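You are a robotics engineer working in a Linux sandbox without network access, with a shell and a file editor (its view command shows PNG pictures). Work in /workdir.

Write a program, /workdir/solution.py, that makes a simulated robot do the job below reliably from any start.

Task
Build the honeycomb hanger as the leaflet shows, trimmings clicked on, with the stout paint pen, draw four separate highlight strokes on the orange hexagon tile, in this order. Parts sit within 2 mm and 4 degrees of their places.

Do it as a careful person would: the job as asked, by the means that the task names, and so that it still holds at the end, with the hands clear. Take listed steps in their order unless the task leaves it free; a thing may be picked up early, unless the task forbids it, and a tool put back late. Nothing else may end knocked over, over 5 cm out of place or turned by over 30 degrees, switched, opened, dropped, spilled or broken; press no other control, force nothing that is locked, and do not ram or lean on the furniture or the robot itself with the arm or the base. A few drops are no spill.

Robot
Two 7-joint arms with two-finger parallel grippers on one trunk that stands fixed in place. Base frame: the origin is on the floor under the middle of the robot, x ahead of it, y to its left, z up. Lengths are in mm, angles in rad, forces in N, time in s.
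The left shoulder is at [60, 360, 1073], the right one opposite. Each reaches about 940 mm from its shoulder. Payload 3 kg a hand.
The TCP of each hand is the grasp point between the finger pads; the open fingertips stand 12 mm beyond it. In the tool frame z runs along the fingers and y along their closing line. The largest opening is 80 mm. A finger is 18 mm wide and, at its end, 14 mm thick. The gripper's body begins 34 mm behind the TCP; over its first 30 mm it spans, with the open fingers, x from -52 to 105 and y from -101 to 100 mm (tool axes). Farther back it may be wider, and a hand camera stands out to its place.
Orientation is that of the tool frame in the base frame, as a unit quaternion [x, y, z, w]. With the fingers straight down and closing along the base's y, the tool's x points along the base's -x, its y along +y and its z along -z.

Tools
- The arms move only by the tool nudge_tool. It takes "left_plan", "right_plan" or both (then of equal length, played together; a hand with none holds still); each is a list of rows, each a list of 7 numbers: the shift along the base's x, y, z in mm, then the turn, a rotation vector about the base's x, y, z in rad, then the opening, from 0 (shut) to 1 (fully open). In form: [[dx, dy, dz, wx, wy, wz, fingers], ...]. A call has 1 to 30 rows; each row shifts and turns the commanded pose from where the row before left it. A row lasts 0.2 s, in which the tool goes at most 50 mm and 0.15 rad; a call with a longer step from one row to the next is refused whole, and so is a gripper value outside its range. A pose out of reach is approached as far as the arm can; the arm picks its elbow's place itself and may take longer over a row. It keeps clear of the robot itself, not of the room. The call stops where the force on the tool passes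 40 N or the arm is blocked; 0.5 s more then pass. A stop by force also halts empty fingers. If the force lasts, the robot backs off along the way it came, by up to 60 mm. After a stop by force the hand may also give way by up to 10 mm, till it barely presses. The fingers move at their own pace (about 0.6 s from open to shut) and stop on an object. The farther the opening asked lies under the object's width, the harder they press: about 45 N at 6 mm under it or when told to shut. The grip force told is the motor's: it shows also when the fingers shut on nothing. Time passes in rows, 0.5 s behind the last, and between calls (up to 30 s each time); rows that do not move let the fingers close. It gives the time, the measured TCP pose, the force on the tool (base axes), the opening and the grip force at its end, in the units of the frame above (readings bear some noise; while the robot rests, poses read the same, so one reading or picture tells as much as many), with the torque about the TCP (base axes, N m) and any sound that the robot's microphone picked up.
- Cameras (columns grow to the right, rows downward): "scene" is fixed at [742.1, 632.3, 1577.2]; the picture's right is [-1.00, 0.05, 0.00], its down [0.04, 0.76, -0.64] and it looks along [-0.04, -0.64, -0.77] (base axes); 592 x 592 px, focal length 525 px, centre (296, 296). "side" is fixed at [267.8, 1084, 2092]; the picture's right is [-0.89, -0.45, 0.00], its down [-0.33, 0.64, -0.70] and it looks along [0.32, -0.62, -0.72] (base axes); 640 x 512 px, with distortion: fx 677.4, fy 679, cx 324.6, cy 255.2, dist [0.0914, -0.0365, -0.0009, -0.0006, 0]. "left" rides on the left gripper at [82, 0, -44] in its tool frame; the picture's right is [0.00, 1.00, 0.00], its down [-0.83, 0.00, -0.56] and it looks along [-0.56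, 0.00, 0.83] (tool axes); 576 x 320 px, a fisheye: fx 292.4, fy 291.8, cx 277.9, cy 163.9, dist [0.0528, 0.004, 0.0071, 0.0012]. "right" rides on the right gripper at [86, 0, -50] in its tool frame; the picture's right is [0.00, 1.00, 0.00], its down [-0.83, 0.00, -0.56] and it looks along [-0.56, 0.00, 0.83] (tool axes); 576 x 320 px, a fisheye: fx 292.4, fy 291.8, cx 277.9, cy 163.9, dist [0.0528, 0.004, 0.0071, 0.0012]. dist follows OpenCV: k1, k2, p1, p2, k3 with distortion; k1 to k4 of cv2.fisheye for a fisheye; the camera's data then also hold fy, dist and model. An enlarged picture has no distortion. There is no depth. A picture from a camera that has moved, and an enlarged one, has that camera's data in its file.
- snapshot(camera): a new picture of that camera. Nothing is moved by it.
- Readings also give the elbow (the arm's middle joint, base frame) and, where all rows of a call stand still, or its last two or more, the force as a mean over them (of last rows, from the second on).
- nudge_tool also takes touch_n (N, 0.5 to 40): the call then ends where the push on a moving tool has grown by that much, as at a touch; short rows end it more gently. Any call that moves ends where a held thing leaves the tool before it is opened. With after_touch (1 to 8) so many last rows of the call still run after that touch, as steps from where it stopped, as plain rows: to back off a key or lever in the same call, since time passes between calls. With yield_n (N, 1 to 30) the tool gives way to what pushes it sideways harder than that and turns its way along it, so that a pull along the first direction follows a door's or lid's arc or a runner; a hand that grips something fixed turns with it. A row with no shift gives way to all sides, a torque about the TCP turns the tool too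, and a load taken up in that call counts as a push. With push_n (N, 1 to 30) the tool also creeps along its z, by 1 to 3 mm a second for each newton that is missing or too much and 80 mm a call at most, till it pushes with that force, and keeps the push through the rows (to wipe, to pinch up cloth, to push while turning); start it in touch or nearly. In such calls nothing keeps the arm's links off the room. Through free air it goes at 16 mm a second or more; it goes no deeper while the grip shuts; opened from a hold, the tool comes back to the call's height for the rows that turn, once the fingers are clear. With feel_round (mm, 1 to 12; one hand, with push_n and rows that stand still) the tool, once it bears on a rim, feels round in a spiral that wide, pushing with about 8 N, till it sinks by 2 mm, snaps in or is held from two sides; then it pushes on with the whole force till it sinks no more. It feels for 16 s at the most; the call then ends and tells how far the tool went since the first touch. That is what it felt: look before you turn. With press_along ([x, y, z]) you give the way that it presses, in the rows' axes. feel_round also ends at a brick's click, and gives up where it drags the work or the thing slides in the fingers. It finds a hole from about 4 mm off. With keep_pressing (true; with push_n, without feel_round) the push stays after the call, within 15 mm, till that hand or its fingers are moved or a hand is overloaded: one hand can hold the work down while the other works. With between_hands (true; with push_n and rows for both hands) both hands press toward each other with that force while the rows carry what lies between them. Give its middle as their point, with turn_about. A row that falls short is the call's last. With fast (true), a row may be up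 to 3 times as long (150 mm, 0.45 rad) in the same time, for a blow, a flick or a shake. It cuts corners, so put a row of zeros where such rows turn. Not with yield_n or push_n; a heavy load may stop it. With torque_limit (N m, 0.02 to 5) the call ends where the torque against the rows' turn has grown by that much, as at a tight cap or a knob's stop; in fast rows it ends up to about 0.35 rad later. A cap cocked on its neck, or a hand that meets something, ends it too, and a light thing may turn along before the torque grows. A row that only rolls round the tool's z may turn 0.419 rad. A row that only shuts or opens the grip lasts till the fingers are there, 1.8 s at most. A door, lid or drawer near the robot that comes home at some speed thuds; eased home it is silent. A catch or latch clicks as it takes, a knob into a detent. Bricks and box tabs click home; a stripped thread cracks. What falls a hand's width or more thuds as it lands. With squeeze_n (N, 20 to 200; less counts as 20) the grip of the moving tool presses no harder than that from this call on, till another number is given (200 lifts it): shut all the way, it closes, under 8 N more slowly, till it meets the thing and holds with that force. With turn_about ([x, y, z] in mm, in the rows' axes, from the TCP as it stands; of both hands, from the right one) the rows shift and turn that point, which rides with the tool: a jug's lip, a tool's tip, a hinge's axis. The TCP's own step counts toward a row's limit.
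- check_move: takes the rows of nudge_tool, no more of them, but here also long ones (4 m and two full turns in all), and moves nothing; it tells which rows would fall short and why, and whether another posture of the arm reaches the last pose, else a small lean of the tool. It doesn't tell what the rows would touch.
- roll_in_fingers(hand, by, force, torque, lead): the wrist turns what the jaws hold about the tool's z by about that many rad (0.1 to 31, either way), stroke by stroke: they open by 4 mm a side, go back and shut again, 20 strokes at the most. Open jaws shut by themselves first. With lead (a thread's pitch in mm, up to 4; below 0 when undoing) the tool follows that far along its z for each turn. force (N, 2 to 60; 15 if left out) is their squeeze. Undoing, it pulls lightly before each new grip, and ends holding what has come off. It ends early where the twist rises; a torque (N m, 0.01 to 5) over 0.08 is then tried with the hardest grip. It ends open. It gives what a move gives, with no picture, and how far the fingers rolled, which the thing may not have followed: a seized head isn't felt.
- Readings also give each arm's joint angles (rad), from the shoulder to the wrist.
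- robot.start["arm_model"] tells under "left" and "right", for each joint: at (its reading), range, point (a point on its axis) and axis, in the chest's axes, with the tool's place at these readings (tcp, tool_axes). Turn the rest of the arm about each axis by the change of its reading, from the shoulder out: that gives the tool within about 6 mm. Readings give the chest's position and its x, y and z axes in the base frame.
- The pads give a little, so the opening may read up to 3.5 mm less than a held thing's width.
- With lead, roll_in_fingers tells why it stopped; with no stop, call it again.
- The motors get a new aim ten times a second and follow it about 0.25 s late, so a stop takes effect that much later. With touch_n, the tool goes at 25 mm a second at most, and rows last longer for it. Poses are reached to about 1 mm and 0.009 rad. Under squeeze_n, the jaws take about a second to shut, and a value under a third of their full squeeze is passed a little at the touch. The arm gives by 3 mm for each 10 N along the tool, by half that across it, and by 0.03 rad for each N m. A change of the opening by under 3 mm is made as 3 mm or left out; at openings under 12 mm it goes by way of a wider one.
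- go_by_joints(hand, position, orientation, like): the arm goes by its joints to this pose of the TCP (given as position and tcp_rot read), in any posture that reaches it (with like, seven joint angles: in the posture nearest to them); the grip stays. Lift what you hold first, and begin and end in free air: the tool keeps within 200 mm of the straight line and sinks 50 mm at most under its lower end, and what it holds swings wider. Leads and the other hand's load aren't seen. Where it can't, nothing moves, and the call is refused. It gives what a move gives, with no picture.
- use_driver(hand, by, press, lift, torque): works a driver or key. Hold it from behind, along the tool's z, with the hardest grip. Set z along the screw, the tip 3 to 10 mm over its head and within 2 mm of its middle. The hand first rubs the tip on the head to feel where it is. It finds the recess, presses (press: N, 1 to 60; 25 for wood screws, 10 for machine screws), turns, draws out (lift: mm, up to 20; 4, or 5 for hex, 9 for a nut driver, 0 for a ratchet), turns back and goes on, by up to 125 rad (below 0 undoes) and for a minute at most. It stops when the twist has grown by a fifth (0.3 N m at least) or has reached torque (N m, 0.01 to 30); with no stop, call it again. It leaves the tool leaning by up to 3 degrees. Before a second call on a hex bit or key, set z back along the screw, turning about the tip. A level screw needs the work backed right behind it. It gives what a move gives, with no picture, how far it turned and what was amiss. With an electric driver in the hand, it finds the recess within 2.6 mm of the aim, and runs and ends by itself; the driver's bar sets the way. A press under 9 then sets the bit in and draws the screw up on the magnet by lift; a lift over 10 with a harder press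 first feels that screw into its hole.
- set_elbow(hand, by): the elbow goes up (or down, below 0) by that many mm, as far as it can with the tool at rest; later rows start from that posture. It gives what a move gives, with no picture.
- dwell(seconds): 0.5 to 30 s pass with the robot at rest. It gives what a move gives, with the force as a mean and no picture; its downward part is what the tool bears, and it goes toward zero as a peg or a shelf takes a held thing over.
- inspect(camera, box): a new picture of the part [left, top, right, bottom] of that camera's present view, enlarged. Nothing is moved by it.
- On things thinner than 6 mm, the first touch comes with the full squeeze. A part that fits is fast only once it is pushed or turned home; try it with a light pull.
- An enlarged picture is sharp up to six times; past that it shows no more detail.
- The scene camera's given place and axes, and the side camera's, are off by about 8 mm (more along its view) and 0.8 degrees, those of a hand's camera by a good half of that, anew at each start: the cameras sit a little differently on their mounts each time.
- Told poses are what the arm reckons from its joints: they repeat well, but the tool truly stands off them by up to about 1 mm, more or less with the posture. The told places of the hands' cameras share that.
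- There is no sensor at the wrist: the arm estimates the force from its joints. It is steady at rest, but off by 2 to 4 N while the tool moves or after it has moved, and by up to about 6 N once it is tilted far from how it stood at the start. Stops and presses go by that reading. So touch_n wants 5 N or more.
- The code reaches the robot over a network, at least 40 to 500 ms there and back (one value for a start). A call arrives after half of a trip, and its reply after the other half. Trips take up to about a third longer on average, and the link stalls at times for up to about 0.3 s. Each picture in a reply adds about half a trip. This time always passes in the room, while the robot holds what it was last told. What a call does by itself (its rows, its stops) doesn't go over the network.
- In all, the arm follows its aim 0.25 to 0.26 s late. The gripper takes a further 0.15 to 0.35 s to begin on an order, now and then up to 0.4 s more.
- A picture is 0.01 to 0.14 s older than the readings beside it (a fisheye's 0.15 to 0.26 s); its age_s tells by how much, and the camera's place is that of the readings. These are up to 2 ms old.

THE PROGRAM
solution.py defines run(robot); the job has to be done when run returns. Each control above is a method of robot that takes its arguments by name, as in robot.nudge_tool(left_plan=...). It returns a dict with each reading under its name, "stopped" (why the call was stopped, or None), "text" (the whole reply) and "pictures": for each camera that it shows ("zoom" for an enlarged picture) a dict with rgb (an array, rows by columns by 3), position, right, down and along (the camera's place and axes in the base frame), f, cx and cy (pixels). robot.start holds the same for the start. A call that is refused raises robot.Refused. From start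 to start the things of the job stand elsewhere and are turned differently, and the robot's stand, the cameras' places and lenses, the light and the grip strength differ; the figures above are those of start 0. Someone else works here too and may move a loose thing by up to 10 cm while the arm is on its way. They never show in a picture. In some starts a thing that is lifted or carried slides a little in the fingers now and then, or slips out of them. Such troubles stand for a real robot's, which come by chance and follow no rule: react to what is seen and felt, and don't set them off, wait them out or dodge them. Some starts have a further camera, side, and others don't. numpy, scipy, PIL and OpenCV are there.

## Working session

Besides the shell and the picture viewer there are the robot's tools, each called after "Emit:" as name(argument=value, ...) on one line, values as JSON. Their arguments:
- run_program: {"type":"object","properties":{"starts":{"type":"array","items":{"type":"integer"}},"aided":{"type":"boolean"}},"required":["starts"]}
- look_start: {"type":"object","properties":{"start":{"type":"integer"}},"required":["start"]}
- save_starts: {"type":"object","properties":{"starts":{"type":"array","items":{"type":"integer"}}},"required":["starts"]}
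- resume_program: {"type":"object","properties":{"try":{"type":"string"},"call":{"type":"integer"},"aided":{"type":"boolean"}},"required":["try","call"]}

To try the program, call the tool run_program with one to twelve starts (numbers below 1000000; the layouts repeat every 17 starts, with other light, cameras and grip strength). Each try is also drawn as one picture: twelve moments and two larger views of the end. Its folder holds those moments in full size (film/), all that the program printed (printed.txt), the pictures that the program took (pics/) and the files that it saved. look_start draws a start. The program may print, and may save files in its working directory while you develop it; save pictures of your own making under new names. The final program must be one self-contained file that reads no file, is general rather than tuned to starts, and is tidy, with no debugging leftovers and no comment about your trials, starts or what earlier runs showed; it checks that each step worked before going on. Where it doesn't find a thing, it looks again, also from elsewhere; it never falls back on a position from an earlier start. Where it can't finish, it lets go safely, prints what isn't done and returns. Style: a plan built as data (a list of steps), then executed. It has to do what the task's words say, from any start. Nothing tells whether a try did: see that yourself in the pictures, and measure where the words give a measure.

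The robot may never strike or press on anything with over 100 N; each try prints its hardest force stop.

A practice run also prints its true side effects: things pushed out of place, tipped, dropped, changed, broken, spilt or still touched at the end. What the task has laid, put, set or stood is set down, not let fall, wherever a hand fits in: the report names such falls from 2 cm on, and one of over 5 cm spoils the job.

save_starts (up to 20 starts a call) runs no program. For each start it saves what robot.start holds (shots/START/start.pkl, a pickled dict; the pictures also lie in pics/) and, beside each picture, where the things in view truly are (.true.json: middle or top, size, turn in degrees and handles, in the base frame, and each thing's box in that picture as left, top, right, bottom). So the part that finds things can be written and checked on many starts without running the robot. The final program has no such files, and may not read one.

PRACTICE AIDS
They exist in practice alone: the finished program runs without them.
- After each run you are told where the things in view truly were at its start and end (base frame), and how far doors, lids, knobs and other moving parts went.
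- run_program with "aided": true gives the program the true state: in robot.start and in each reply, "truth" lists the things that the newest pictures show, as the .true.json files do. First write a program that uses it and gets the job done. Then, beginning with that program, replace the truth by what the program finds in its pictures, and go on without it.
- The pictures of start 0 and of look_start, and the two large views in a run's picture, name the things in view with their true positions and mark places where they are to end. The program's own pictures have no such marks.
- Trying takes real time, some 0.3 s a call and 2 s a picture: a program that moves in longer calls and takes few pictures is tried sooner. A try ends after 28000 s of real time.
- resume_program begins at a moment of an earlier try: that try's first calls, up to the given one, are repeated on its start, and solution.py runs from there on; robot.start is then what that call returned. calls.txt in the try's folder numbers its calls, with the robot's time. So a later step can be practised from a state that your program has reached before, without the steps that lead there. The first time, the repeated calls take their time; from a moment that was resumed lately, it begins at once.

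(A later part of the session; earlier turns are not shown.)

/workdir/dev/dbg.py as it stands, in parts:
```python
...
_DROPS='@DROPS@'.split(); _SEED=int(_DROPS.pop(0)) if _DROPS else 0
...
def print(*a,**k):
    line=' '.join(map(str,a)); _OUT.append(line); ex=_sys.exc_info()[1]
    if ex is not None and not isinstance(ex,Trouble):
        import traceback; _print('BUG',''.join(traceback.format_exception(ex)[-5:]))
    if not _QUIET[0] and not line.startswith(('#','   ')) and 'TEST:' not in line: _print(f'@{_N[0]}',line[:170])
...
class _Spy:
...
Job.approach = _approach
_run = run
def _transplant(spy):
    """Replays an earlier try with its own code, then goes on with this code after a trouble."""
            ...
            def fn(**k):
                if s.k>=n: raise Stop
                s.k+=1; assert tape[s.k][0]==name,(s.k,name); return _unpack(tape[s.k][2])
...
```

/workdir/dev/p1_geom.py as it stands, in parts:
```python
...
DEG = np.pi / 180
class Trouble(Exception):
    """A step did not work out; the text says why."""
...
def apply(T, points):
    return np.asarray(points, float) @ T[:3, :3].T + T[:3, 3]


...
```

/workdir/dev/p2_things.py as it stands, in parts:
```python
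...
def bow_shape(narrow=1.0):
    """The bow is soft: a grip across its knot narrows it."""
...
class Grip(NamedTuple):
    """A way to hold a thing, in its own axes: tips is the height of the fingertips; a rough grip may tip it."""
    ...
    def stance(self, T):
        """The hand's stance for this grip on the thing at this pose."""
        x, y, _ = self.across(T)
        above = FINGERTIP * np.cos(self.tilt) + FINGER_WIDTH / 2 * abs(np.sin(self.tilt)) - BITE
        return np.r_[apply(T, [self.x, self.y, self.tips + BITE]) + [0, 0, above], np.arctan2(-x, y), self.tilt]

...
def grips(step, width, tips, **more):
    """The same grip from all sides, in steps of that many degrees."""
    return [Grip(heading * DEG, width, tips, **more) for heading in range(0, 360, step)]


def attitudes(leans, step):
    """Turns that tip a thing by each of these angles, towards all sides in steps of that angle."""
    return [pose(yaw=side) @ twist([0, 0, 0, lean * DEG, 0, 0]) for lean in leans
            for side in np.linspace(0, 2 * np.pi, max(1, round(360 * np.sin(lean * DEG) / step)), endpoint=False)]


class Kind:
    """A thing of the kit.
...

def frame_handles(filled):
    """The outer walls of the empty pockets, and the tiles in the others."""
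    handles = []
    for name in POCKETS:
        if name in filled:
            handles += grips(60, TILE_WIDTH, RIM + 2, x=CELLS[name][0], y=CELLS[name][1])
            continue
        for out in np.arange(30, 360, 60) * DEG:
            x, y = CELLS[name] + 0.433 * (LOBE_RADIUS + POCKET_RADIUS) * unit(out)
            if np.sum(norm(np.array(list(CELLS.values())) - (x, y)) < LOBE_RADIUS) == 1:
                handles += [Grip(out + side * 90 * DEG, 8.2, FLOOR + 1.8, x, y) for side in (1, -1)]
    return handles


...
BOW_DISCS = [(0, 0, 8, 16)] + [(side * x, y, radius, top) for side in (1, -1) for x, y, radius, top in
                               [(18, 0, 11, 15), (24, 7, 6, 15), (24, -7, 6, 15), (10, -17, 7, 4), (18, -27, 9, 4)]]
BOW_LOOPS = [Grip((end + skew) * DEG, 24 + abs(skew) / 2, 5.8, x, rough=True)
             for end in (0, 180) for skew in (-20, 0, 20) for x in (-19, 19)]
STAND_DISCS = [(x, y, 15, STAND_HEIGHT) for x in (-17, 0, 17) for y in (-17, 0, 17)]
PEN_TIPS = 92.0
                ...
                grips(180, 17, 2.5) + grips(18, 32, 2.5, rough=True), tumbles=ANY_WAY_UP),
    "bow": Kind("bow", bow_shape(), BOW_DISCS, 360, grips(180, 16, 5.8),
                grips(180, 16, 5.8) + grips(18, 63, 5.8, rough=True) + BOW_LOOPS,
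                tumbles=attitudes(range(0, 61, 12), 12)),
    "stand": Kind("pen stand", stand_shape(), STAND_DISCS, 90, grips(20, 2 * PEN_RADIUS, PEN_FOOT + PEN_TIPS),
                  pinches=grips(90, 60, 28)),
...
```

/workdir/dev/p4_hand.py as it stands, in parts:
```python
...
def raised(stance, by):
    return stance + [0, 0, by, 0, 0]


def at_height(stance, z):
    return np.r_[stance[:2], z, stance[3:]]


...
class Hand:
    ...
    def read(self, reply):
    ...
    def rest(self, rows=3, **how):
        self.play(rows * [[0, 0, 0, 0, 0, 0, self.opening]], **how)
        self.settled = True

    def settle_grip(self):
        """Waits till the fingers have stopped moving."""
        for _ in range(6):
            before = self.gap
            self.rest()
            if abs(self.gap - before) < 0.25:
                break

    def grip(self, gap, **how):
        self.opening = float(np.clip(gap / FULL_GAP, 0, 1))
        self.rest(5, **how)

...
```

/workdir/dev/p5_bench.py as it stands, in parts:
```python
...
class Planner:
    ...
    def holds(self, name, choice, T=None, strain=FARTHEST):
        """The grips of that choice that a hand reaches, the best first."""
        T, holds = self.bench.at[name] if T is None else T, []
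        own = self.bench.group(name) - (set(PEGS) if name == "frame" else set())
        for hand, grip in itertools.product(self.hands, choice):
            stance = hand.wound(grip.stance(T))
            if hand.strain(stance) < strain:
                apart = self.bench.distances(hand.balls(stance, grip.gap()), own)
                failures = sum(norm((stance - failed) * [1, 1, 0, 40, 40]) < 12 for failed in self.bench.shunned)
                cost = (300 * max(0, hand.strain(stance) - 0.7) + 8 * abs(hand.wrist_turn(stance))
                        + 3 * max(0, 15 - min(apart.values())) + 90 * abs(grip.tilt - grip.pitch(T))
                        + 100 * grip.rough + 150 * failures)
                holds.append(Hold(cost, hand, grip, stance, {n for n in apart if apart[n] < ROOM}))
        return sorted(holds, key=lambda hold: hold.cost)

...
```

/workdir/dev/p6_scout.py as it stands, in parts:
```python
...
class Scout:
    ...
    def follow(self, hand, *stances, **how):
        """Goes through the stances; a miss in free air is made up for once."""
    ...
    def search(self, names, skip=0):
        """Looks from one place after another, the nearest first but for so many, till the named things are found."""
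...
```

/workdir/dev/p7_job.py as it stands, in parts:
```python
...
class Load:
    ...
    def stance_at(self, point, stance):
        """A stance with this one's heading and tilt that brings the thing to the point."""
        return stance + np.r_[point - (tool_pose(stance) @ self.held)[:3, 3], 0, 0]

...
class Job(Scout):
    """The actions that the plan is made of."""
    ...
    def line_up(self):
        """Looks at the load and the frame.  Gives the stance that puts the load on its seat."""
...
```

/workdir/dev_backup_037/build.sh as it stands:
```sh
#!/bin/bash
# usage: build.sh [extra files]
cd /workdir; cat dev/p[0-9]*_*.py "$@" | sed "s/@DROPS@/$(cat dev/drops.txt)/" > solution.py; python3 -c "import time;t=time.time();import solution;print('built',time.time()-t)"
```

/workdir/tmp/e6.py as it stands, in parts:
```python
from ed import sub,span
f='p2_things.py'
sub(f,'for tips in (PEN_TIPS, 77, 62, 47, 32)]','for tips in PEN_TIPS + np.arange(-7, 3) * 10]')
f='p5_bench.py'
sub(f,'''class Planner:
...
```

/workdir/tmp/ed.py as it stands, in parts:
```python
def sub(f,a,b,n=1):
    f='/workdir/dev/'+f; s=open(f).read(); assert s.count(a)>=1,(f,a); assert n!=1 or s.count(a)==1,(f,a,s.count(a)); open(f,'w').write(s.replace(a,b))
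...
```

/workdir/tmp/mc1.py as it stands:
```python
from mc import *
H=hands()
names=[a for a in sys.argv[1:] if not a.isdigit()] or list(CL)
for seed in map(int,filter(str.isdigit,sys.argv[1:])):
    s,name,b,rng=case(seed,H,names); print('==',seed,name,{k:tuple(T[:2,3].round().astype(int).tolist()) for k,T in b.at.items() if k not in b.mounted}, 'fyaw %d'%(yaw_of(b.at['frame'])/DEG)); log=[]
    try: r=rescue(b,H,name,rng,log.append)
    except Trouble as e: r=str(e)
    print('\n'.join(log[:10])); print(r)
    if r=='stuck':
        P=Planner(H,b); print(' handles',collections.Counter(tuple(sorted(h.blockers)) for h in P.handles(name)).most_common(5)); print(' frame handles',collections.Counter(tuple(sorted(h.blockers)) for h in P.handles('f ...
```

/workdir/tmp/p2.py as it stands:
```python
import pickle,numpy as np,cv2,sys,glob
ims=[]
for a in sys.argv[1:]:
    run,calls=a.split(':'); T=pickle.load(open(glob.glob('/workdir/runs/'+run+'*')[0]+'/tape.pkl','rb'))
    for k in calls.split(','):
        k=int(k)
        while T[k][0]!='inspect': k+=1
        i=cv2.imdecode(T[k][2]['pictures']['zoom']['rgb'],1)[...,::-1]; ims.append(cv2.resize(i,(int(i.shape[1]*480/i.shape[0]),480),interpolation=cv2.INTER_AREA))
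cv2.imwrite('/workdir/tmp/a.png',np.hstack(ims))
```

```bash
cd /workdir/tmp; export OMP_NUM_THREADS=1 OPENBLAS_NUM_THREADS=1; cat > e7.py <<'EOF'
from ed import sub,span
f='p2_things.py'
sub(f,'''grips(18, 63, 5.8, rough=True) + BOW_LOOPS,
                tumbles=attitudes(range(0, 61, 12), 12)),''','''grips(18, 63, 5.8, rough=True) + bow_loops(5.8),
                grips(180, 16, 5.8) + grips(18, 63, 5.8, rough=True) + bow_loops(5.8) + bow_loops(10.3),
                attitudes(range(0, 61, 12), 12)),''')
sub(f,'''    "bow": Kind("bow", bow_shape(), BOW_DISCS, 360, grips(180, 16, 5.8),
                grips(180, 16, 5.8) + grips(18, 63, 5.8, rough=True) + bow_loops(5.8),
                grips(180, 16, 5.8) + grips(18, 63, 5.8, rough=True) + bow_loops(5.8) + bow_loops(10.3),
                attitudes(range(0, 61, 12), 12)),''','''    "bow": Kind("bow", bow_shape(), BOW_DISCS, 360, grips(180, 16, 5.8), BOW_HANDLES, BOW_HANDLES + bow_loops(10.3),
                attitudes(range(0, 61, 12), 12)),''')
sub(f,'''BOW_LOOPS = [Grip((end + skew) * DEG, 24 + abs(skew) / 2, 5.8, x, rough=True)
             for end in (0, 180) for skew in (-20, 0, 20) for x in (-19, 19)]
''','''BOW_HANDLES = grips(180, 16, 5.8) + grips(18, 63, 5.8, rough=True) + bow_loops(5.8)
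''')
sub(f,'''def frame_handles(filled):''','''def bow_loops(tips):
    return [Grip((end + skew) * DEG, 24 + abs(skew) / 2, tips, x, rough=True)
            for end in (0, 180) for skew in (-20, 0, 20) for x in (-19, 19)]


def frame_handles(filled):''')
sub('p5_bench.py','+ 100 * grip.rough +','+ (80 + 8 * grip.tips) * grip.rough +')
sub('dbg.py','''_run = run
''','''def _dropper(fn):
    def wrapped(self, *a):
        load=self.load; hit=[d for d in _DROPS if d.startswith(load.name+'@')]
        if hit and not _QUIET[0]:
            _DROPS.remove(hit[0]); x,y,z=map(float,hit[0].split('@')[1].split(',')); self.line_up() if load.name!='pen' else 0
            goal=load.stance_at(apply(self.bench.at['frame'],[x,y,z]),load.hand.stance)
            self.follow(load.hand,at_height(goal,load.hand.stance[2]),goal,step=10,rest=3); load.hand.grip(max(load.gap,15)+14); load.hand.rest(5)
            self.follow(load.hand,raised(goal,60 if load.name!='pen' else 80),step=10); load.hand.grip(0); load.hand.settle_grip(); raise Trouble('TEST: dropped')
        return fn(self,*a)
    return wrapped
Job.thread=_dropper(Job.thread); Job.view_tile=_dropper(Job.view_tile)
_push = Job.push
def _logged_push(self, name, hand, start, end):
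    print(f"PUSH {name} {hand.side} {start[:3]} h{start[3]/DEG:.0f} t{start[4]/DEG:.0f} by {(end-start)[:2]}"); _push(self, name, hand, start, end)
Job.push = _logged_push
_run = run
''')
EOF
python3 e7.py;  python3 mc1.py 1151 bead bee sunflower bow pen | cut -c1-150;  python3 mc1.py 2065 2114 | cut -c1-150; cd ..; echo "" > dev/drops.txt; echo "038_start8 341 old" > dev/resume.txt; dev/build.sh dev/dbg.py
```

```text
== 1151 bow {'frame': (680, -40), 'pen': (859, -332), 'stand': (859, -333), 'bow': (671, -10)} fyaw -2
    bow[r h0 t-12 ROUGH lift32] (671,-10)->(610,75) turn 0 lean 0 z 17
         lands at 0
1
== 2065 bow {'frame': (710, 60), 'pen': (781, -257), 'stand': (780, -257), 'bow': (740, 42)} fyaw -97

stuck
 handles [(('sunflower', 'white'), 64), (('bead', 'frame', 'orange'), 61), (('teal',), 28), (('frame', 'sunflower', 'white'), 16), (('white',), 14)]
 frame handles [((), 37), (('bow',), 27), (('sunflower',), 11), (('bead', 'bow', 'sunflower'), 2), (('bee', 'bow'), 1)]
== 2114 bow {'frame': (725, 120), 'pen': (697, -262), 'stand': (696, -262), 'bow': (726, 145)} fyaw -2
    bow[l h6 t12 ROUGH lift32] (726,144)->(635,225) turn 0 lean 0 z 17
         lands at 0
1
built 0.3417952060699463
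```

Emit:
resume_program(try="038_start8", call=341, aided=true)

```text
start 8: the program ran to its end; ended at 837 s after 138 calls; force stops 0; side effects: none; picture: runs/039_start8/film.png
truly, at the start (base frame, mm): honeycomb frame middle [837.0, -68.0, 753.0], turned -85.0 degrees; teal hexagon tile middle [665.0, -336.0, 747.0], turned -167.0 degrees; orange hexagon tile middle [752.0, 301.0, 747.0], turned -167.0 degrees; white hexagon tile middle [757.0, 184.0, 747.0], turned 153.0 degrees; red bead middle [585.0, 132.0, 747.0], turned 169.0 degrees; small sunflower middle [612.0, -90.0, 747.0], turned 113.0 degrees; gingham bow middle [774.0, -496.0, 748.0], turned -57.0 degrees; resin bee middle [658.0, 19.0, 747.0], turned -129.0 degrees; stout paint pen middle [772.0, -358.0, 811.0], turned -102.0 degrees; pen stand middle [771.0, -359.0, 763.0], turned -102.0 degrees
truly, at the end (base frame, mm): honeycomb frame middle [731.0, -17.0, 753.0], turned -84.0 degrees; teal hexagon tile middle [705.0, 39.0, 753.0], turned -144.0 degrees; orange hexagon tile middle [678.0, -23.0, 753.0], turned -84.0 degrees; white hexagon tile middle [718.0, -78.0, 753.0], turned 155.0 degrees; red bead middle [700.0, -21.0, 767.0], turned 112.0 degrees; small sunflower middle [718.0, -78.0, 768.0], turned 95.0 degrees; gingham bow middle [744.0, -16.0, 768.0], turned -84.0 degrees; resin bee middle [706.0, 39.0, 768.0], turned -83.0 degrees; stout paint pen middle [773.0, -358.0, 812.0], turned -102.0 degrees; pen stand middle [771.0, -359.0, 763.0], turned -102.0 degrees
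@479 left []
```

```bash
cd /workdir; grep -A12 "MOVE frame" runs/039_start8/debug.txt | cut -c1-200 | tail -14; echo "038_start5 287 old" > dev/resume.txt
```

```text
   MOVE frame right heading94 Grip(heading=3.141592653589793, width=55.3, tips=13.0, x=58.9, y=0.0, tilt=0.0, rough=False) lift0 -> [710.67 -20.5  741.49]
#345 t612 park<travel<take l 10r  -> [ 449.2  400.5 1051.2] [ 0.  -0.2] gap 80.1 0 F [-0.1 -1.2  0.1]  
#346 t616 travel<take<shift r 18r  -> [685.  -79.7 832.1] [94.2  0. ] gap 68.2 0 F [-1.2 -1.6  3.2]  
#347 L2 sight<take<shift r frame q0.88 n0 [680.9 -21.9 739.4] yaw-85.9 lean0.3 d2.5 err(fwd,left,up) [-1.5   1.01 -0.63] 0.1 0.2s
#348 t617 take<shift<_logged_shift r 1r  -> [685.  -81.  794.6] [94.3  0. ] gap 68.2 0 F [-3.2  0.3  2.6]  
#349 t619 take<shift<_logged_shift r 9r {'touch_n': 10} -> [685.2 -81.  764. ] [94.2  0. ] gap 68.2 0 F [-2.   0.7  1.4]  
#350 L3 sight<take<shift r frame q0.68 n0 [680.8 -21.8 739.7] yaw-85.8 lean0.4 d0.4 err(fwd,left,up) [-1.37  1.06 -0.29] 0.2 0.4s
#351 t622 grip<take<shift r 5r  -> [685.3 -81.1 764. ] [94.2  0. ] gap 54.2 42 F [-2.   0.7  1.4]  
#352 t623 shift<_logged_shift<make_way r 4r  -> [715.  -79.6 763.9] [94.8  0. ] gap 54.2 43 F [-1.2 -0.4  2.9]  
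#353 t624 shift<_logged_shift<make_way r 2r  -> [715.  -79.6 763.9] [94.8  0. ] gap 54.2 43 F [-0.4  0.1  1.4]  
#354 t626 grip<let_go<shift r 5r  -> [715.  -79.6 763.9] [94.8  0. ] gap 68.2 0 F [-0.4 -0.1  1.5]  
#355 t628 let_go<shift<_logged_shift r 6r  -> [715.5 -80.1 829.4] [94.6 -0. ] gap 68.2 0 F [-1.6  0.4  1.5]  
#356 L4 sight<shift<_logged_shift r frame q0.92 n0 [708.7 -19.7 739.3] yaw-83.9 lean0.3 d1.4 err(fwd,left,up) [-0.68  0.18 -0.65] 0.1 0.4s
```

Emit:
resume_program(try="038_start5", call=287, aided=true)

```text
start 5: the program ran to its end; ended at 6527 s after 580 calls; force stops 0; side effects: comb bee is still touched; picture: runs/040_start5/film.png
truly, at the start (base frame, mm): honeycomb frame middle [821.0, -96.0, 753.0], turned -94.0 degrees; teal hexagon tile middle [703.0, -341.0, 747.0], turned -89.0 degrees; orange hexagon tile middle [774.0, 299.0, 747.0], turned 7.0 degrees; white hexagon tile middle [789.0, 80.0, 747.0], turned -27.0 degrees; red bead middle [858.0, 155.0, 747.0], turned -45.0 degrees; small sunflower middle [642.0, -170.0, 747.0], turned -40.0 degrees; gingham bow middle [650.0, -83.0, 748.0], turned 139.0 degrees; resin bee middle [631.0, 44.0, 747.0], turned -144.0 degrees; stout paint pen middle [866.0, -356.0, 811.0], turned -128.0 degrees; pen stand middle [865.0, -356.0, 763.0], turned -128.0 degrees
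truly, at the end (base frame, mm): honeycomb frame middle [746.0, -59.0, 753.0], turned -106.0 degrees; teal hexagon tile middle [744.0, 3.0, 753.0], turned -106.0 degrees; orange hexagon tile middle [695.0, -44.0, 753.0], turned -106.0 degrees; white hexagon tile middle [711.0, -110.0, 753.0], turned 13.0 degrees; red bead middle [717.0, -50.0, 767.0], turned -52.0 degrees; small sunflower middle [712.0, -110.0, 768.0], turned -35.0 degrees; gingham bow middle [692.0, -217.0, 748.0], turned 139.0 degrees; resin bee middle [450.0, 432.0, 1044.0], turned -3.0 degrees; stout paint pen middle [866.0, -356.0, 811.0], turned -128.0 degrees
@421 click the bee on: the bee does not sit right on its peg
@498 click the bee on: not found: bee
@571 click the bee on: not found: bee
@644 click the bee on: not found: bee
@718 click the bee on: not found: bee
@791 click the bee on: not found: bee
@866 click the bee on: not found: bee
@867 left ['click the bee on', 'click the bow on', 'draw stroke 1', 'draw stroke 2', 'draw stroke 3', 'draw stroke 4', 'put the pen back', 'put the pen stand back']
```

```bash
cd /workdir; grep -nE "MOVE|PUSH|FALLEN" runs/040_start5/debug.txt | cut -c1-200 | head -24; echo; sed -n '/^#40[0-9]/,/^#425/p' runs/040_start5/debug.txt | cut -c1-210 | head -50
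```

```text
2:#290 L1 FALLEN pick_out_stray<search<again l bee at [666.  40. 740.] mid [663.1  43.4 749.4] yaw-7 lean158 true ([661.0, 42.0, 749.0], 170.0, 157, [736.0, 762.0]) 27.8s
3:   MOVE frame right heading74 Grip(heading=3.141592653589793, width=55.3, tips=13.0, x=58.9, y=0.0, tilt=0.0, rough=False) lift0 -> [724.99 -36.32 740.44]
16:   MOVE frame right heading76 Grip(heading=3.141592653589793, width=55.3, tips=13.0, x=58.9, y=0.0, tilt=0.0, rough=False) lift0 -> [723.24 -51.86 740.54]
29:   MOVE bee left heading-156 Grip(heading=2.5132741228718345, width=32, tips=2.5, x=0.0, y=0.0, tilt=0.3490658503988659, rough=True) lift32 -> [660.   50.  740.3]
33:#318 L9 FALLEN find_again<take<shift l bee at [663.  43. 749.] mid [666.   41.1 747.4] yaw9 lean180 true ([666.0, 41.0, 747.0], 170.0, 180, [740.0, 755.0]) 21.7s
34:   MOVE bee left heading-191 Grip(heading=3.141592653589793, width=32, tips=2.5, x=0.0, y=0.0, tilt=-0.767944870877505, rough=True) lift32 -> [660.   50.  740.3]
46:#330 L12 FALLEN find_again<shift<_logged_shift l bee at [660.  50. 748.] mid [660.5  48.9 747.4] yaw-30 lean180 true ([660.0, 49.0, 747.0], -171.0, 180, [740.0, 755.0]) 30.5s
47:   MOVE bee left heading-153 Grip(heading=2.827433388230814, width=32, tips=2.5, x=0.0, y=0.0, tilt=0.3490658503988659, rough=True) lift32 -> [635.   25.  740.3]
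59:#342 L15 FALLEN find_again<shift<_logged_shift l bee at [636.  24. 749.] mid [635.5  24.7 747.4] yaw-153 lean180 true ([635.0, 24.0, 747.0], 131.0, 180, [740.0, 755.0]) 28.5s
60:   MOVE bee right heading132 Grip(heading=3.141592653589793, width=32, tips=2.5, x=0.0, y=0.0, tilt=-0.767944870877505, rough=True) lift32 -> [635.   25.  740.3]
74:#356 L18 FALLEN find_again<shift<_logged_shift r bee at [634.  22. 762.] mid [633.7  21.9 747.4] yaw-91 lean180 true ([634.0, 22.0, 747.0], 86.0, 180, [740.0, 755.0]) 35.7s
75:   MOVE bee left heading-166 Grip(heading=1.2566370614359172, width=32, tips=2.5, x=0.0, y=0.0, tilt=-0.767944870877505, rough=True) lift32 -> [635.   25.  740.3]
87:#368 L21 FALLEN find_again<shift<_logged_shift l bee at [644.  21. 751.] mid [639.1  22.4 749.3] yaw-101 lean91 true ([639.0, 22.0, 749.0], -109.0, 90, [737.0, 760.0]) 31.5s
88:   MOVE bee left heading-19 Grip(heading=1.5707963267948966, width=32, tips=2.5, x=0.0, y=0.0, tilt=-0.20943951023931956, rough=True) lift32 -> [628.26  21.71 749.43]
101:#381 L24 FALLEN find_again<shift<_logged_shift l bee at [635.  24. 748.] mid [633.2  26.5 751.7] yaw-60 lean57 true ([634.0, 27.0, 749.0], -63.0, 90, [737.0, 760.0]) 31.8s
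102:   MOVE bee left heading16 Grip(heading=1.2566370614359172, width=32, tips=2.5, x=0.0, y=0.0, tilt=-0.3839724354387525, rough=True) lift32 -> [635.   25.  740.3]
114:#393 L27 FALLEN find_again<shift<_logged_shift l bee at [640.  26. 753.] mid [631.7  23.5 747.8] yaw-71 lean0 true ([632.0, 24.0, 747.0], -71.0, 0, [740.0, 755.0]) 0.6s
148:#426 L41 FALLEN pick_out_stray<search<attempt l bee at [1022.  344.  740.] False true ([619.0, 182.0, 1082.0], -2.0, 1, [1074.0, 1089.0]) 28.7s
149:#427 L42 FALLEN pick_out_stray<search<attempt l bee at [1051.  361.  740.] False true ([619.0, 181.0, 1082.0], -2.0, 1, [1074.0, 1089.0]) 28.5s
150:#428 L43 FALLEN pick_out_stray<search<attempt l bee at [654. 466. 740.] False true ([619.0, 181.0, 1082.0], -2.0, 1, [1074.0, 1089.0]) 37.7s
153:#432 L45 FALLEN pick_out_stray<search<attempt r bee at [733. -13. 740.] False true ([450.0, 431.0, 1044.0], -1.0, 1, [1036.0, 1051.0]) 30.3s
156:#436 L47 FALLEN pick_out_stray<search<attempt l bee at [885. 477. 740.] False true ([679.0, 84.0, 1083.0], 38.0, 1, [1076.0, 1091.0]) 32.2s
157:#437 L48 FALLEN pick_out_stray<search<attempt l bee at [916. 493. 740.] False true ([679.0, 84.0, 1083.0], 38.0, 1, [1076.0, 1091.0]) 29.3s
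158:#438 L49 FALLEN pick_out_stray<search<attempt l bee at [691. 461. 740.] False true ([679.0, 84.0, 1083.0], 38.0, 1, [1076.0, 1091.0]) 34.9s

#400 t1027 grip<take<fetch l 5r  -> [632.5  23.7 754.8] [-70.6  -0.1] gap 17.1 45 F [-0.3 -1.3  1.1]  
#401 L30 measure_load<take_up<fetch l bee q0.98 n0 [632.2  24.7 741.1] yaw-71.7 lean0.5 d1.3 err(fwd,left,up) [-0.61  0.42  1.09] 0.3 0.1s
#402 t1030 carry<place<mount l 12r  -> [739.6   5.4 791.5] [-104.6   -0.2] gap 17.1 45 F [ 0.7 -1.3 -0.2]  
#403 L31 measure_load<line_up<thread l bee q0.98 n0 [739.9   6.5 777.9] yaw-105.8 lean0.4 d0.1 err(fwd,left,up) [-0.41 -0.24  0.9 ] 0.2 0.1s
#404 L32 sight<sight_frame<line_up l frame q0.95 n0 [724.7 -52.  740.6] yaw-104.1 lean0.3 d1.0 err(fwd,left,up) [-0.4   0.37  0.57] -0.1 0.1s
#405 t1033 approach<_approach<thread l 3r  -> [739.1   4.1 788.5] [-102.8   -0.2] gap 17.1 46 F [-1.1 -1.8  1.1]  
#406 t1035 approach<_approach<thread l 3r  -> [739.3   4.1 786.1] [-102.8   -0.2] gap 17.1 46 F [-0.7 -0.4  1.1]  
#407 t1036 approach<_approach<thread l 4r  -> [738.3   3.8 782.2] [-102.8   -0.5] gap 17.1 46 F [-0.9 -0.4  0.7]  
   approach miss [-0.57 -0.18 -0.46] [ 0.1  -0.22] held [ 1.06 -0.   13.6 ]
#408 t1039 lower<thread<wrapped l 14r {'touch_n': 8} -> [739.4   3.3 776.1] [-103.3   -0.4] gap 17.1 45 F [-0.9 -1.6  0.5] TOUCH 
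#409 t1043 lower<place<mount l 26r {'touch_n': 15} -> [739.    3.5 776. ] [-102.7   -0.4] gap 17.1 45 F [-0.4 -2.1 -0.1] TOUCH 
#410 t1046 grip<let_go<place l 5r  -> [738.9   3.5 776.1] [-102.7   -0.4] gap 30.1 0 F [-1.1 -2.1 -0.6]  
#411 t1048 let_go<place<mount l 6r  -> [738.    3.6 841.1] [-102.7   -0.4] gap 30.1 0 F [ 0.2  0.3 -1.2]  
#412 L33 sight<sight_frame<seated l frame q0.82 n0 [728.5 -53.4 740.6] yaw-105.9 lean0.3 d4.0 err(fwd,left,up) [-0.48  1.    0.61] 0.1 0.2s
#413 L34 seated<mount<attempt l bee q0.07 n0 [748.4  -1.8 762.1] yaw-105.5 lean0.7 d6.2 err(fwd,left,up) [  2.77   5.11 -63.87] -1.5 0.2s
#414 L35 sight<sight_frame<seated l frame q0.88 n0 [728.6 -53.3 740.8] yaw-105.9 lean0.3 d0.2 err(fwd,left,up) [-0.58  1.07  0.75] 0.1 0.2s
#415 L36 seated<mount<attempt l bee q0.06 n0 [749.   -0.6 762.2] yaw-105.1 lean0.2 d5.7 err(fwd,left,up) [  1.41   5.46 -63.82] -1.1 0.2s
#416 t1054 park<travel<hover l 17r  -> [ 449.8  400.2 1049.5] [-0.2  0. ] gap 30.1 0 F [0.3 0.8 1.5]  
#417 t1059 travel<hover<seated r 17r  -> [740.5   3.8 841.5] [75.5 -0.2] gap 40.2 0 F [ 0.8 -0.9 -0.3]  
#418 L37 sight<sight_frame<seated r frame q0.98 n0 [727.8 -54.6 740.1] yaw-106.3 lean0.2 d1.6 err(fwd,left,up) [-0.8  -0.57  0.09] -0.3 0.1s
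#419 L38 seated<mount<attempt r bee q0.11 n0 [739.6   6.9 761.6] yaw-104.1 lean0.3 d6.9 err(fwd,left,up) [-313.57 -380.52 -273.37] -102.1 0.2s
#420 t1062 picture<sight<mount l 3r  -> [ 449.8  399.8 1049.7] [-0.3  0. ] gap 30.1 0 F [-1.6  0.5  0.5]  
#421 L39 sight<mount<attempt l bee q0.22 n0 [739.2  -5.1 754.4] yaw-118.8 lean5.5 d10.5 err(fwd,left,up) [ 291.61 -409.38 -280.63] -116.8 0.2s
click the bee on: the bee does not sit right on its peg
#422 t1064 clear_hands<attempt<_transplant r 5r  -> [740.9   4.6 915. ] [75.5 -0.1] gap 40.2 0 F [ 0.3 -0.8 -0.9]  
#423 t1069 park<travel<overlook r 16r  -> [ 450.1 -398.5 1050.3] [0.5 0.2] gap 40.2 0 F [ 0.4 -0.6 -0.2]  
#424 t1072 travel<overlook<search l 10r  -> [ 619.3  150.1 1088.7] [-0.2 -0.1] gap 80.1 0 F [-0.5 -1.8 -1. ]  
#426 L41 FALLEN pick_out_stray<search<attempt l bee at [1022.  344.  740.] False true ([619.0, 182.0, 1082.0], -2.0, 1, [1074.0, 1089.0]) 28.7s
#427 L42 FALLEN pick_out_stray<search<attempt l bee at [1051.  361.  740.] False true ([619.0, 181.0, 1082.0], -2.0, 1, [1074.0, 1089.0]) 28.5s
#428 L43 FALLEN pick_out_stray<search<attempt l bee at [654. 466. 740.] False true ([619.0, 181.0, 1082.0], -2.0, 1, [1074.0, 1089.0]) 37.7s
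#429 t1164 park<travel<overlook l 10r  -> [ 449.3  399.8 1050.9] [0.2 0.5] gap 80.1 0 F [-1.5 -1.3  0.2]  
#430 t1167 travel<overlook<search r 10r  -> [ 619.3 -148.8 1090. ] [0.3 0.2] gap 80.1 0 F [ 2.  -2.2 -1. ]  
#432 L45 FALLEN pick_out_stray<search<attempt r bee at [733. -13. 740.] False true ([450.0, 431.0, 1044.0], -1.0, 1, [1036.0, 1051.0]) 30.3s
#433 t1202 park<travel<overlook r 10r  -> [ 449.8 -401.  1050. ] [-0.1  0. ] gap 80.1 0 F [-1.2 -1.8  0.2]  
#434 t1205 travel<overlook<search l 14r  -> [ 699.9   60.1 1090.3] [40.  0.] gap 80.1 0 F [-1.3 -2.1  0.1]  
#436 L47 FALLEN pick_out_stray<search<attempt l bee at [885. 477. 740.] False true ([679.0, 84.0, 1083.0], 38.0, 1, [1076.0, 1091.0]) 32.2s
#437 L48 FALLEN pick_out_stray<search<attempt l bee at [916. 493. 740.] False true ([679.0, 84.0, 1083.0], 38.0, 1, [1076.0, 1091.0]) 29.3s
#438 L49 FALLEN pick_out_stray<search<attempt l bee at [691. 461. 740.] False true ([679.0, 84.0, 1083.0], 38.0, 1, [1076.0, 1091.0]) 34.9s
#439 t1300 travel<overlook<search l 16r  -> [ 639.4   60.2 1090.1] [-59.7   0.3] gap 80.1 0 F [ 0.5 -1.  -0.5]  
#441 L51 FALLEN pick_out_stray<search<attempt l bee at [1021. -200.  740.] False true ([667.0, 76.0, 1083.0], -61.0, 1, [1076.0, 1091.0]) 29.4s
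#442 L52 FALLEN pick_out_stray<search<attempt l bee at [1030. -233.  740.] False true ([667.0, 76.0, 1083.0], -61.0, 1, [1076.0, 1091.0]) 29.7s
#443 L53 FALLEN pick_out_stray<search<attempt l bee at [1036. -265.  740.] False true ([667.0, 76.0, 1083.0], -61.0, 1, [1076.0, 1091.0]) 29.9s
#444 t1395 park<travel<overlook l 12r  -> [ 450.4  400.3 1049.6] [-0.1 -0.2] gap 80.1 0 F [ 0.3 -1.3  0.4]  
#445 t1398 travel<overlook<search r 14r  -> [ 699.5  -60.4 1090.2] [-40.1  -0.2] gap 80.1 0 F [-0.9 -0.7  0.5]  
#447 L55 FALLEN pick_out_stray<search<attempt r bee at [782.  -7. 740.] False true ([450.0, 432.0, 1043.0], -2.0, 1, [1036.0, 1051.0]) 32.3s
#448 t1434 travel<overlook<search r 16r  -> [ 640.6  -61.1 1089.8] [60.   0.1] gap 80.1 0 F [-0.2 -1.2 -1. ]  
#450 L57 FALLEN pick_out_stray<search<attempt r bee at [779.  -9. 740.] False true ([450.0, 431.0, 1043.0], -2.0, 1, [1036.0, 1051.0]) 32.1s
#451 t1468 park<travel<overlook r 12r  -> [ 449.4 -400.1 1049.9] [ 0.1 -0.2] gap 80.1 0 F [ 2.1 -1.   2. ]  
#452 t1471 travel<overlook<search l 8r  -> [ 620.4  430.7 1090. ] [-0.1 -0.2] gap 80.1 0 F [-1.4 -0.8 -0.4]  
#454 t1474 park<travel<overlook l 8r  -> [ 450.3  400.2 1050.4] [-0.2  0.1] gap 80.1 0 F [ 2.5 -0.2  1.4]  
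```

```bash
cd /workdir/tmp; python3 p2.py 040_start5:403,412,413,421,425; python3 - <<'EOF'
import pickle
T=pickle.load(open('/workdir/runs/040_start5/tape.pkl','rb'))
for k in (400,408,409,410,411,416,424):
    r=T[k][2]; print(k,[l for l in r['text'].split('\n') if not l.startswith(('right_','left_joint','left_el','chest','truth'))], [ (t['centre'],t['yaw']) for t in r.get('truth') or () if 'bee' in t['name']])
EOF
```

```text
400 ['t: 1026.6', 'left_position: [632.5, 23.7, 754.8]', 'left_tcp_rot: [0.578, 0.816, 0.002, 0.0]', 'left_force: [-0.3, -1.3, 1.1]', 'left_mean force: [-0.31, -1.33, 1.11]', 'left_wrist_torque: [-0.07, 0.11, 0.19]', 'left_finger_gap: 17.1', 'left_grip_force: 45.9', "left joints allow a turn about the tool's z of: [3.491, -3.316]"] [([632.0, 24.0, 747.0], -72.0)]
408 ['t: 1039.4', 'left_position: [739.4, 3.3, 776.1]', 'left_tcp_rot: [0.784, 0.62, 0.003, -0.002]', 'left_force: [-0.9, -1.6, 0.5]', 'left_wrist_torque: [0.04, -0.09, -0.05]', 'left_finger_gap: 17.1', 'left_grip_force: 45.8', "left joints allow a turn about the tool's z of: [2.618, -3.491]", "stopped in row 12 (left hand): the force on the tool changed by as much as was asked; the commanded pose now lies on the row's line, as far along as the tool got"] [([740.0, 3.0, 769.0], -105.0)]
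409 ['t: 1043.4', 'left_position: [739.0, 3.5, 776.0]', 'left_tcp_rot: [0.781, 0.625, 0.003, -0.002]', 'left_force: [-0.4, -2.1, -0.1]', 'left_wrist_torque: [0.04, -0.09, -0.11]', 'left_finger_gap: 17.1', 'left_grip_force: 45.7', "left joints allow a turn about the tool's z of: [2.618, -3.491]", "stopped in row 16 (left hand): the force on the tool changed by as much as was asked; the commanded pose now lies on the row's line, as far along as the tool got"] [([739.0, 4.0, 769.0], -104.0)]
410 ['t: 1045.7', 'left_position: [738.9, 3.5, 776.1]', 'left_tcp_rot: [0.781, 0.625, 0.003, -0.002]', 'left_force: [-1.1, -2.1, -0.6]', 'left_mean force: [-0.98, -2.05, -0.38]', 'left_wrist_torque: [0.03, -0.09, -0.11]', 'left_finger_gap: 30.1', 'left_grip_force: 0.0', "left joints allow a turn about the tool's z of: [2.618, -3.491]"] [([745.0, 2.0, 769.0], -104.0)]
411 ['t: 1047.7', 'left_position: [738.0, 3.6, 841.1]', 'left_tcp_rot: [0.781, 0.625, 0.003, -0.002]', 'left_force: [0.2, 0.3, -1.2]', 'left_wrist_torque: [-0.25, 0.12, -0.11]', 'left_finger_gap: 30.1', 'left_grip_force: 0.1', "left joints allow a turn about the tool's z of: [2.618, -3.491]"] [([745.0, 2.0, 834.0], -104.0)]
416 ['t: 1054.5', 'left_position: [449.8, 400.2, 1049.5]', 'left_tcp_rot: [0.002, 1.0, -0.003, 0.0]', 'left_force: [0.3, 0.8, 1.5]', 'left_wrist_torque: [-0.34, 0.01, -0.05]', 'left_finger_gap: 30.1', 'left_grip_force: 0.0', "left joints allow a turn about the tool's z of: [4.363, -2.967]"] [([450.0, 407.0, 1043.0], -2.0)]
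424 ['t: 1071.6', 'left_position: [619.3, 150.1, 1088.7]', 'left_tcp_rot: [0.002, 1.0, -0.003, -0.001]', 'left_force: [-0.5, -1.8, -1.0]', 'left_mean force: [-0.76, -1.8, -0.22]', 'left_wrist_torque: [-0.1, 0.01, -0.1]', 'left_finger_gap: 80.1', 'left_grip_force: 0.1', "left joints allow a turn about the tool's z of: [4.538, -1.571]"] [([619.0, 181.0, 1082.0], -2.0)]
```

View /workdir/tmp/a.png

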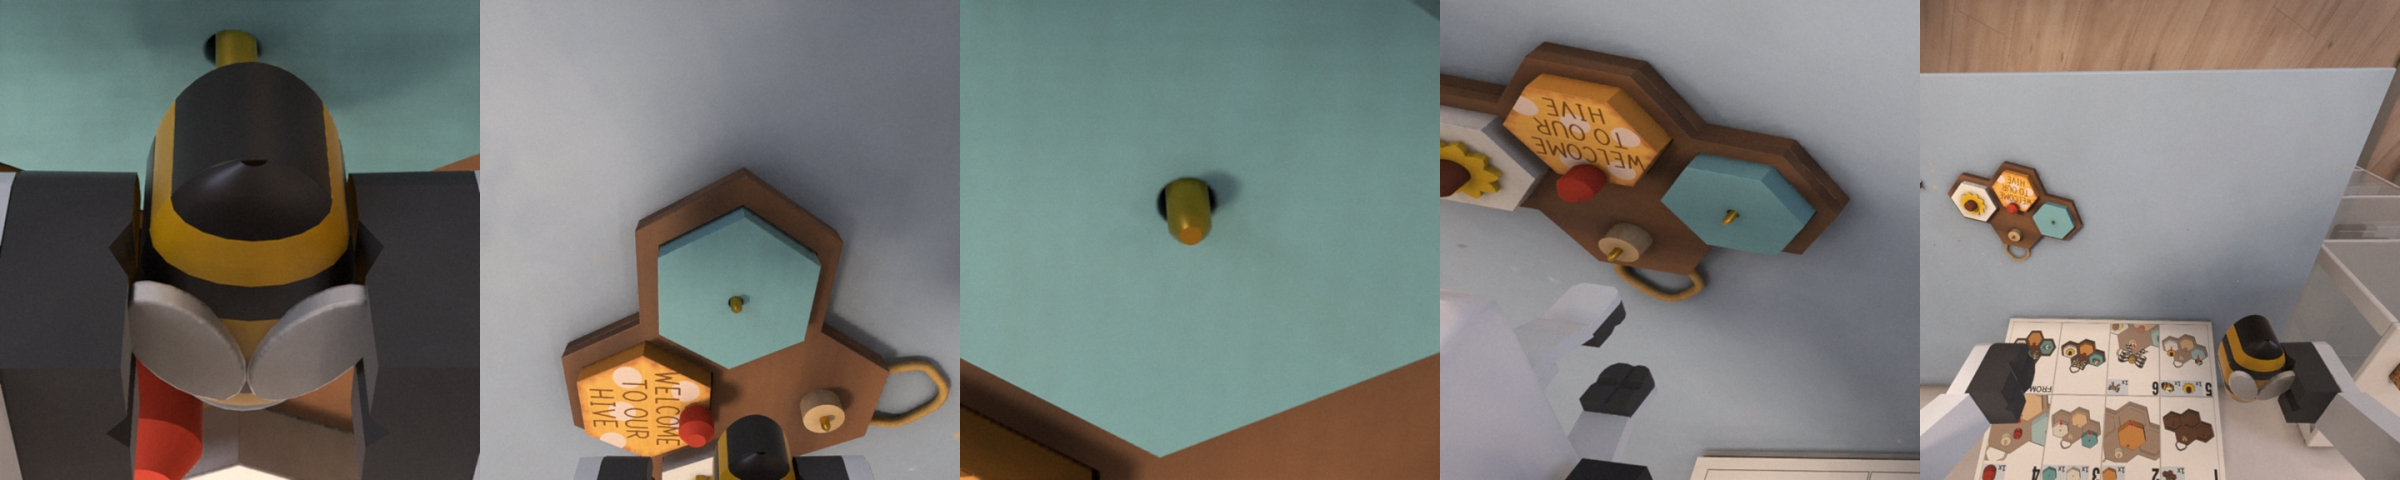

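```bash
cd /workdir/tmp; cat > bee.py <<'EOF'
import glob,re,sys
for d in sorted(sum((glob.glob('/workdir/runs/'+a+'*') for a in sys.argv[1:]),[])):
    try: L=open(d+'/debug.txt').read().split('\n')
    except: continue
    name=None; held=None
    for i,l in enumerate(L):
        m=re.search(r'measure_load<line_up<thread . (\w+) q\S+ n\d+ \[(.*?)\] yaw(\S+)',l)
        if m: name=m[1]
        if name!='bee': continue
        m=re.search(r'held \[(.*)\]',l)
        if m: held=m[1].split()
        m=re.search(r' frame q\S+ n\d+ \[.*?\] yaw(\S+) lean\S+ d(\S+)',l)
        if m: fy,fd=float(m[1]),m[2]
        m=re.search(r'lower<(place|thread).*-> \[(.*?)\].*gap (\S+) (\d+)',l)
        if m: z,gap,F=m[2].split()[2],m[3],m[4]; click='snap' in l or 'click' in l; first=True
        m=re.search(r'seated<mount\S* . bee q(\S+) n\d+ \[.*?\] yaw(\S+)',l)
        if m and first: first=False; print(d[-11:],'held',held,'z',z,'gap',gap,F,'click' if click else '     ','q',m[1],'turn %.1f'%((float(m[2])-fy+180)%360-180),'frame moved',fd)
EOF
python3 bee.py 02 03 04; grep -h "grip<take<fetch" ../runs/037_start6[35]/debug.txt | sed 's/.*gap/gap/' | cut -c1-12 | tr '\n' ' '; python3 - <<'EOF'
import pickle,cv2,numpy as np
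T=pickle.load(open('/workdir/runs/040_start5/tape.pkl','rb'))
g=lambda k:cv2.imdecode(T[k][2]['pictures']['zoom']['rgb'],1)[...,::-1]
a=g(403); b=g(421); c=g(425)
cv2.imwrite('a.png',np.hstack([a,cv2.resize(b[300:540,40:280],(576,576),interpolation=cv2.INTER_CUBIC),cv2.resize(c[350:530,340:520],(576,576),interpolation=cv2.INTER_CUBIC)]))
EOF
```

```text
026_start34 held ['0.37', '-0.06', '13.85'] z 776.1 gap 17.2 38       q 0.98 turn 2.8 frame moved 1.1
026_start35 held ['-0.27', '-0.13', '13.66'] z 775.7 gap 17.8 34       q 0.98 turn 0.0 frame moved 1.0
026_start37 held ['0.19', '-0.18', '15.32'] z 777.3 gap 17.4 45       q 0.98 turn 0.0 frame moved 1.4
026_start38 held ['-0.15', '-0.09', '14.09'] z 776.7 gap 17.5 30       q 0.98 turn -0.1 frame moved 0.6
026_start41 held ['-0.67', '0.01', '14.59'] z 776.7 gap 17.3 38       q 0.96 turn -0.9 frame moved 1.5
027_start42 held ['1.2', '-0.08', '13.76'] z 776.2 gap 17.2 34       q 0.98 turn 4.5 frame moved 1.7
027_start42 held ['1.38', '-0.18', '12.76'] z 774.7 gap 17.2 34       q 0.98 turn 0.4 frame moved 0.8
028_start26 held ['0.41', '-0.05', '13.98'] z 776.2 gap 17.1 38       q 0.98 turn -0.4 frame moved 0.8
029_start22 held ['0.12', '-0.23', '14.03'] z 776.6 gap 17.2 39       q 0.98 turn 3.3 frame moved 1.0
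029_start22 held ['0.33', '0.02', '13.83'] z 776.3 gap 17.2 38       q 0.98 turn 0.0 frame moved 2.5
030_start17 held ['0.63', '0.03', '14.28'] z 776.3 gap 16.9 45       q 0.98 turn 0.4 frame moved 0.4
034_start51 held ['-0.25', '-0.21', '14.35'] z 775. gap 17.5 30 click q 0.98 turn 0.0 frame moved 0.3
034_start52 held ['-0.04', '-0.14', '13.99'] z 776.4 gap 17.1 37       q 0.98 turn 3.6 frame moved 1.4
034_start52 held ['0.46', '-0.29', '13.42'] z 776. gap 17.7 37       q 0.98 turn -0.8 frame moved 1.0
034_start53 held ['-0.21', '0.22', '13.55'] z 775.7 gap 17.7 34       q 0.96 turn -0.4 frame moved 1.0
034_start54 held ['0.68', '-0.13', '14.04'] z 776.6 gap 17.4 34       q 0.98 turn -0.1 frame moved 1.9
034_start55 held ['0.3', '-0.2', '14.17'] z 776.7 gap 17.3 38       q 0.98 turn 4.8 frame moved 1.5
034_start55 held ['0.86', '-0.14', '13.55'] z 776. gap 17.6 39       q 0.96 turn 0.0 frame moved 1.9
034_start56 held ['-0.74', '0.02', '14.75'] z 776.8 gap 17.4 43       q 0.98 turn 0.3 frame moved 0.6
035_start57 held ['-0.57', '-0.13', '15.59'] z 777.6 gap 17.5 31       q 0.98 turn 0.1 frame moved 0.8
035_start58 held ['0.13', '0.06', '14.22'] z 776.5 gap 17.2 43       q 0.97 turn 0.6 frame moved 1.5
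035_start59 held ['0.44', '-0.03', '14.02'] z 775.9 gap 17.0 44       q 0.98 turn 0.3 frame moved 1.0
035_start60 held ['0.32', '0.04', '14.12'] z 777.2 gap 17.3 33       q 0.97 turn -0.2 frame moved 1.0
035_start61 held ['0.44', '-0.16', '14.68'] z 777.1 gap 17.6 32       q 0.97 turn -0.4 frame moved 1.3
035_start62 held ['0.97', '-0.1', '14.77'] z 776.9 gap 17.5 33       q 0.98 turn -0.3 frame moved 0.5
037_start63 held ['-0.1', '0.05', '14.16'] z 776.6 gap 17.2 38       q 0.98 turn -0.2 frame moved 1.0
037_start64 held ['0.31', '-0.05', '14.55'] z 776.8 gap 17.3 40       q 0.98 turn 0.1 frame moved 0.8
037_start65 held ['0.24', '0.1', '14.05'] z 776.4 gap 17.3 39       q 0.98 turn -0.3 frame moved 1.2
037_start66 held ['0.8', '-0.18', '14.91'] z 777.4 gap 17.6 29       q 0.98 turn 1.8 frame moved 0.6
037_start67 held ['0.96', '-0.02', '14.57'] z 776.8 gap 17.4 36       q 0.98 turn 0.5 frame moved 0.9
037_start76 held ['-0.01', '0.14', '14.48'] z 774.4 gap 17.5 28 click q 0.96 turn -0.2 frame moved 0.7
/038_start2 held ['0.47', '-0.01', '14.19'] z 776.5 gap 17.4 32       q 0.98 turn 1.5 frame moved 0.6
/039_start8 held ['0.87', '0.', '12.52'] z 774.3 gap 17.5 43       q 0.95 turn 0.6 frame moved 1.1
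/040_start5 held ['1.06', '-0.', '13.6'] z 776. gap 17.1 45       q 0.07 turn 0.4 frame moved 4.0
gap 54.5 38  gap 54.5 38  gap 54.5 38  gap 54.5 38  gap 13.9 39  gap 13.9 39  gap 17.2 38  gap 9.2 39 F gap 15.2 39  gap 54.6 39  gap 54.6 39  gap 54.6 39  gap 13.8 38  gap 13.8 39  gap 17.3 38  gap 9.1 39 F gap 15.2 39  
```

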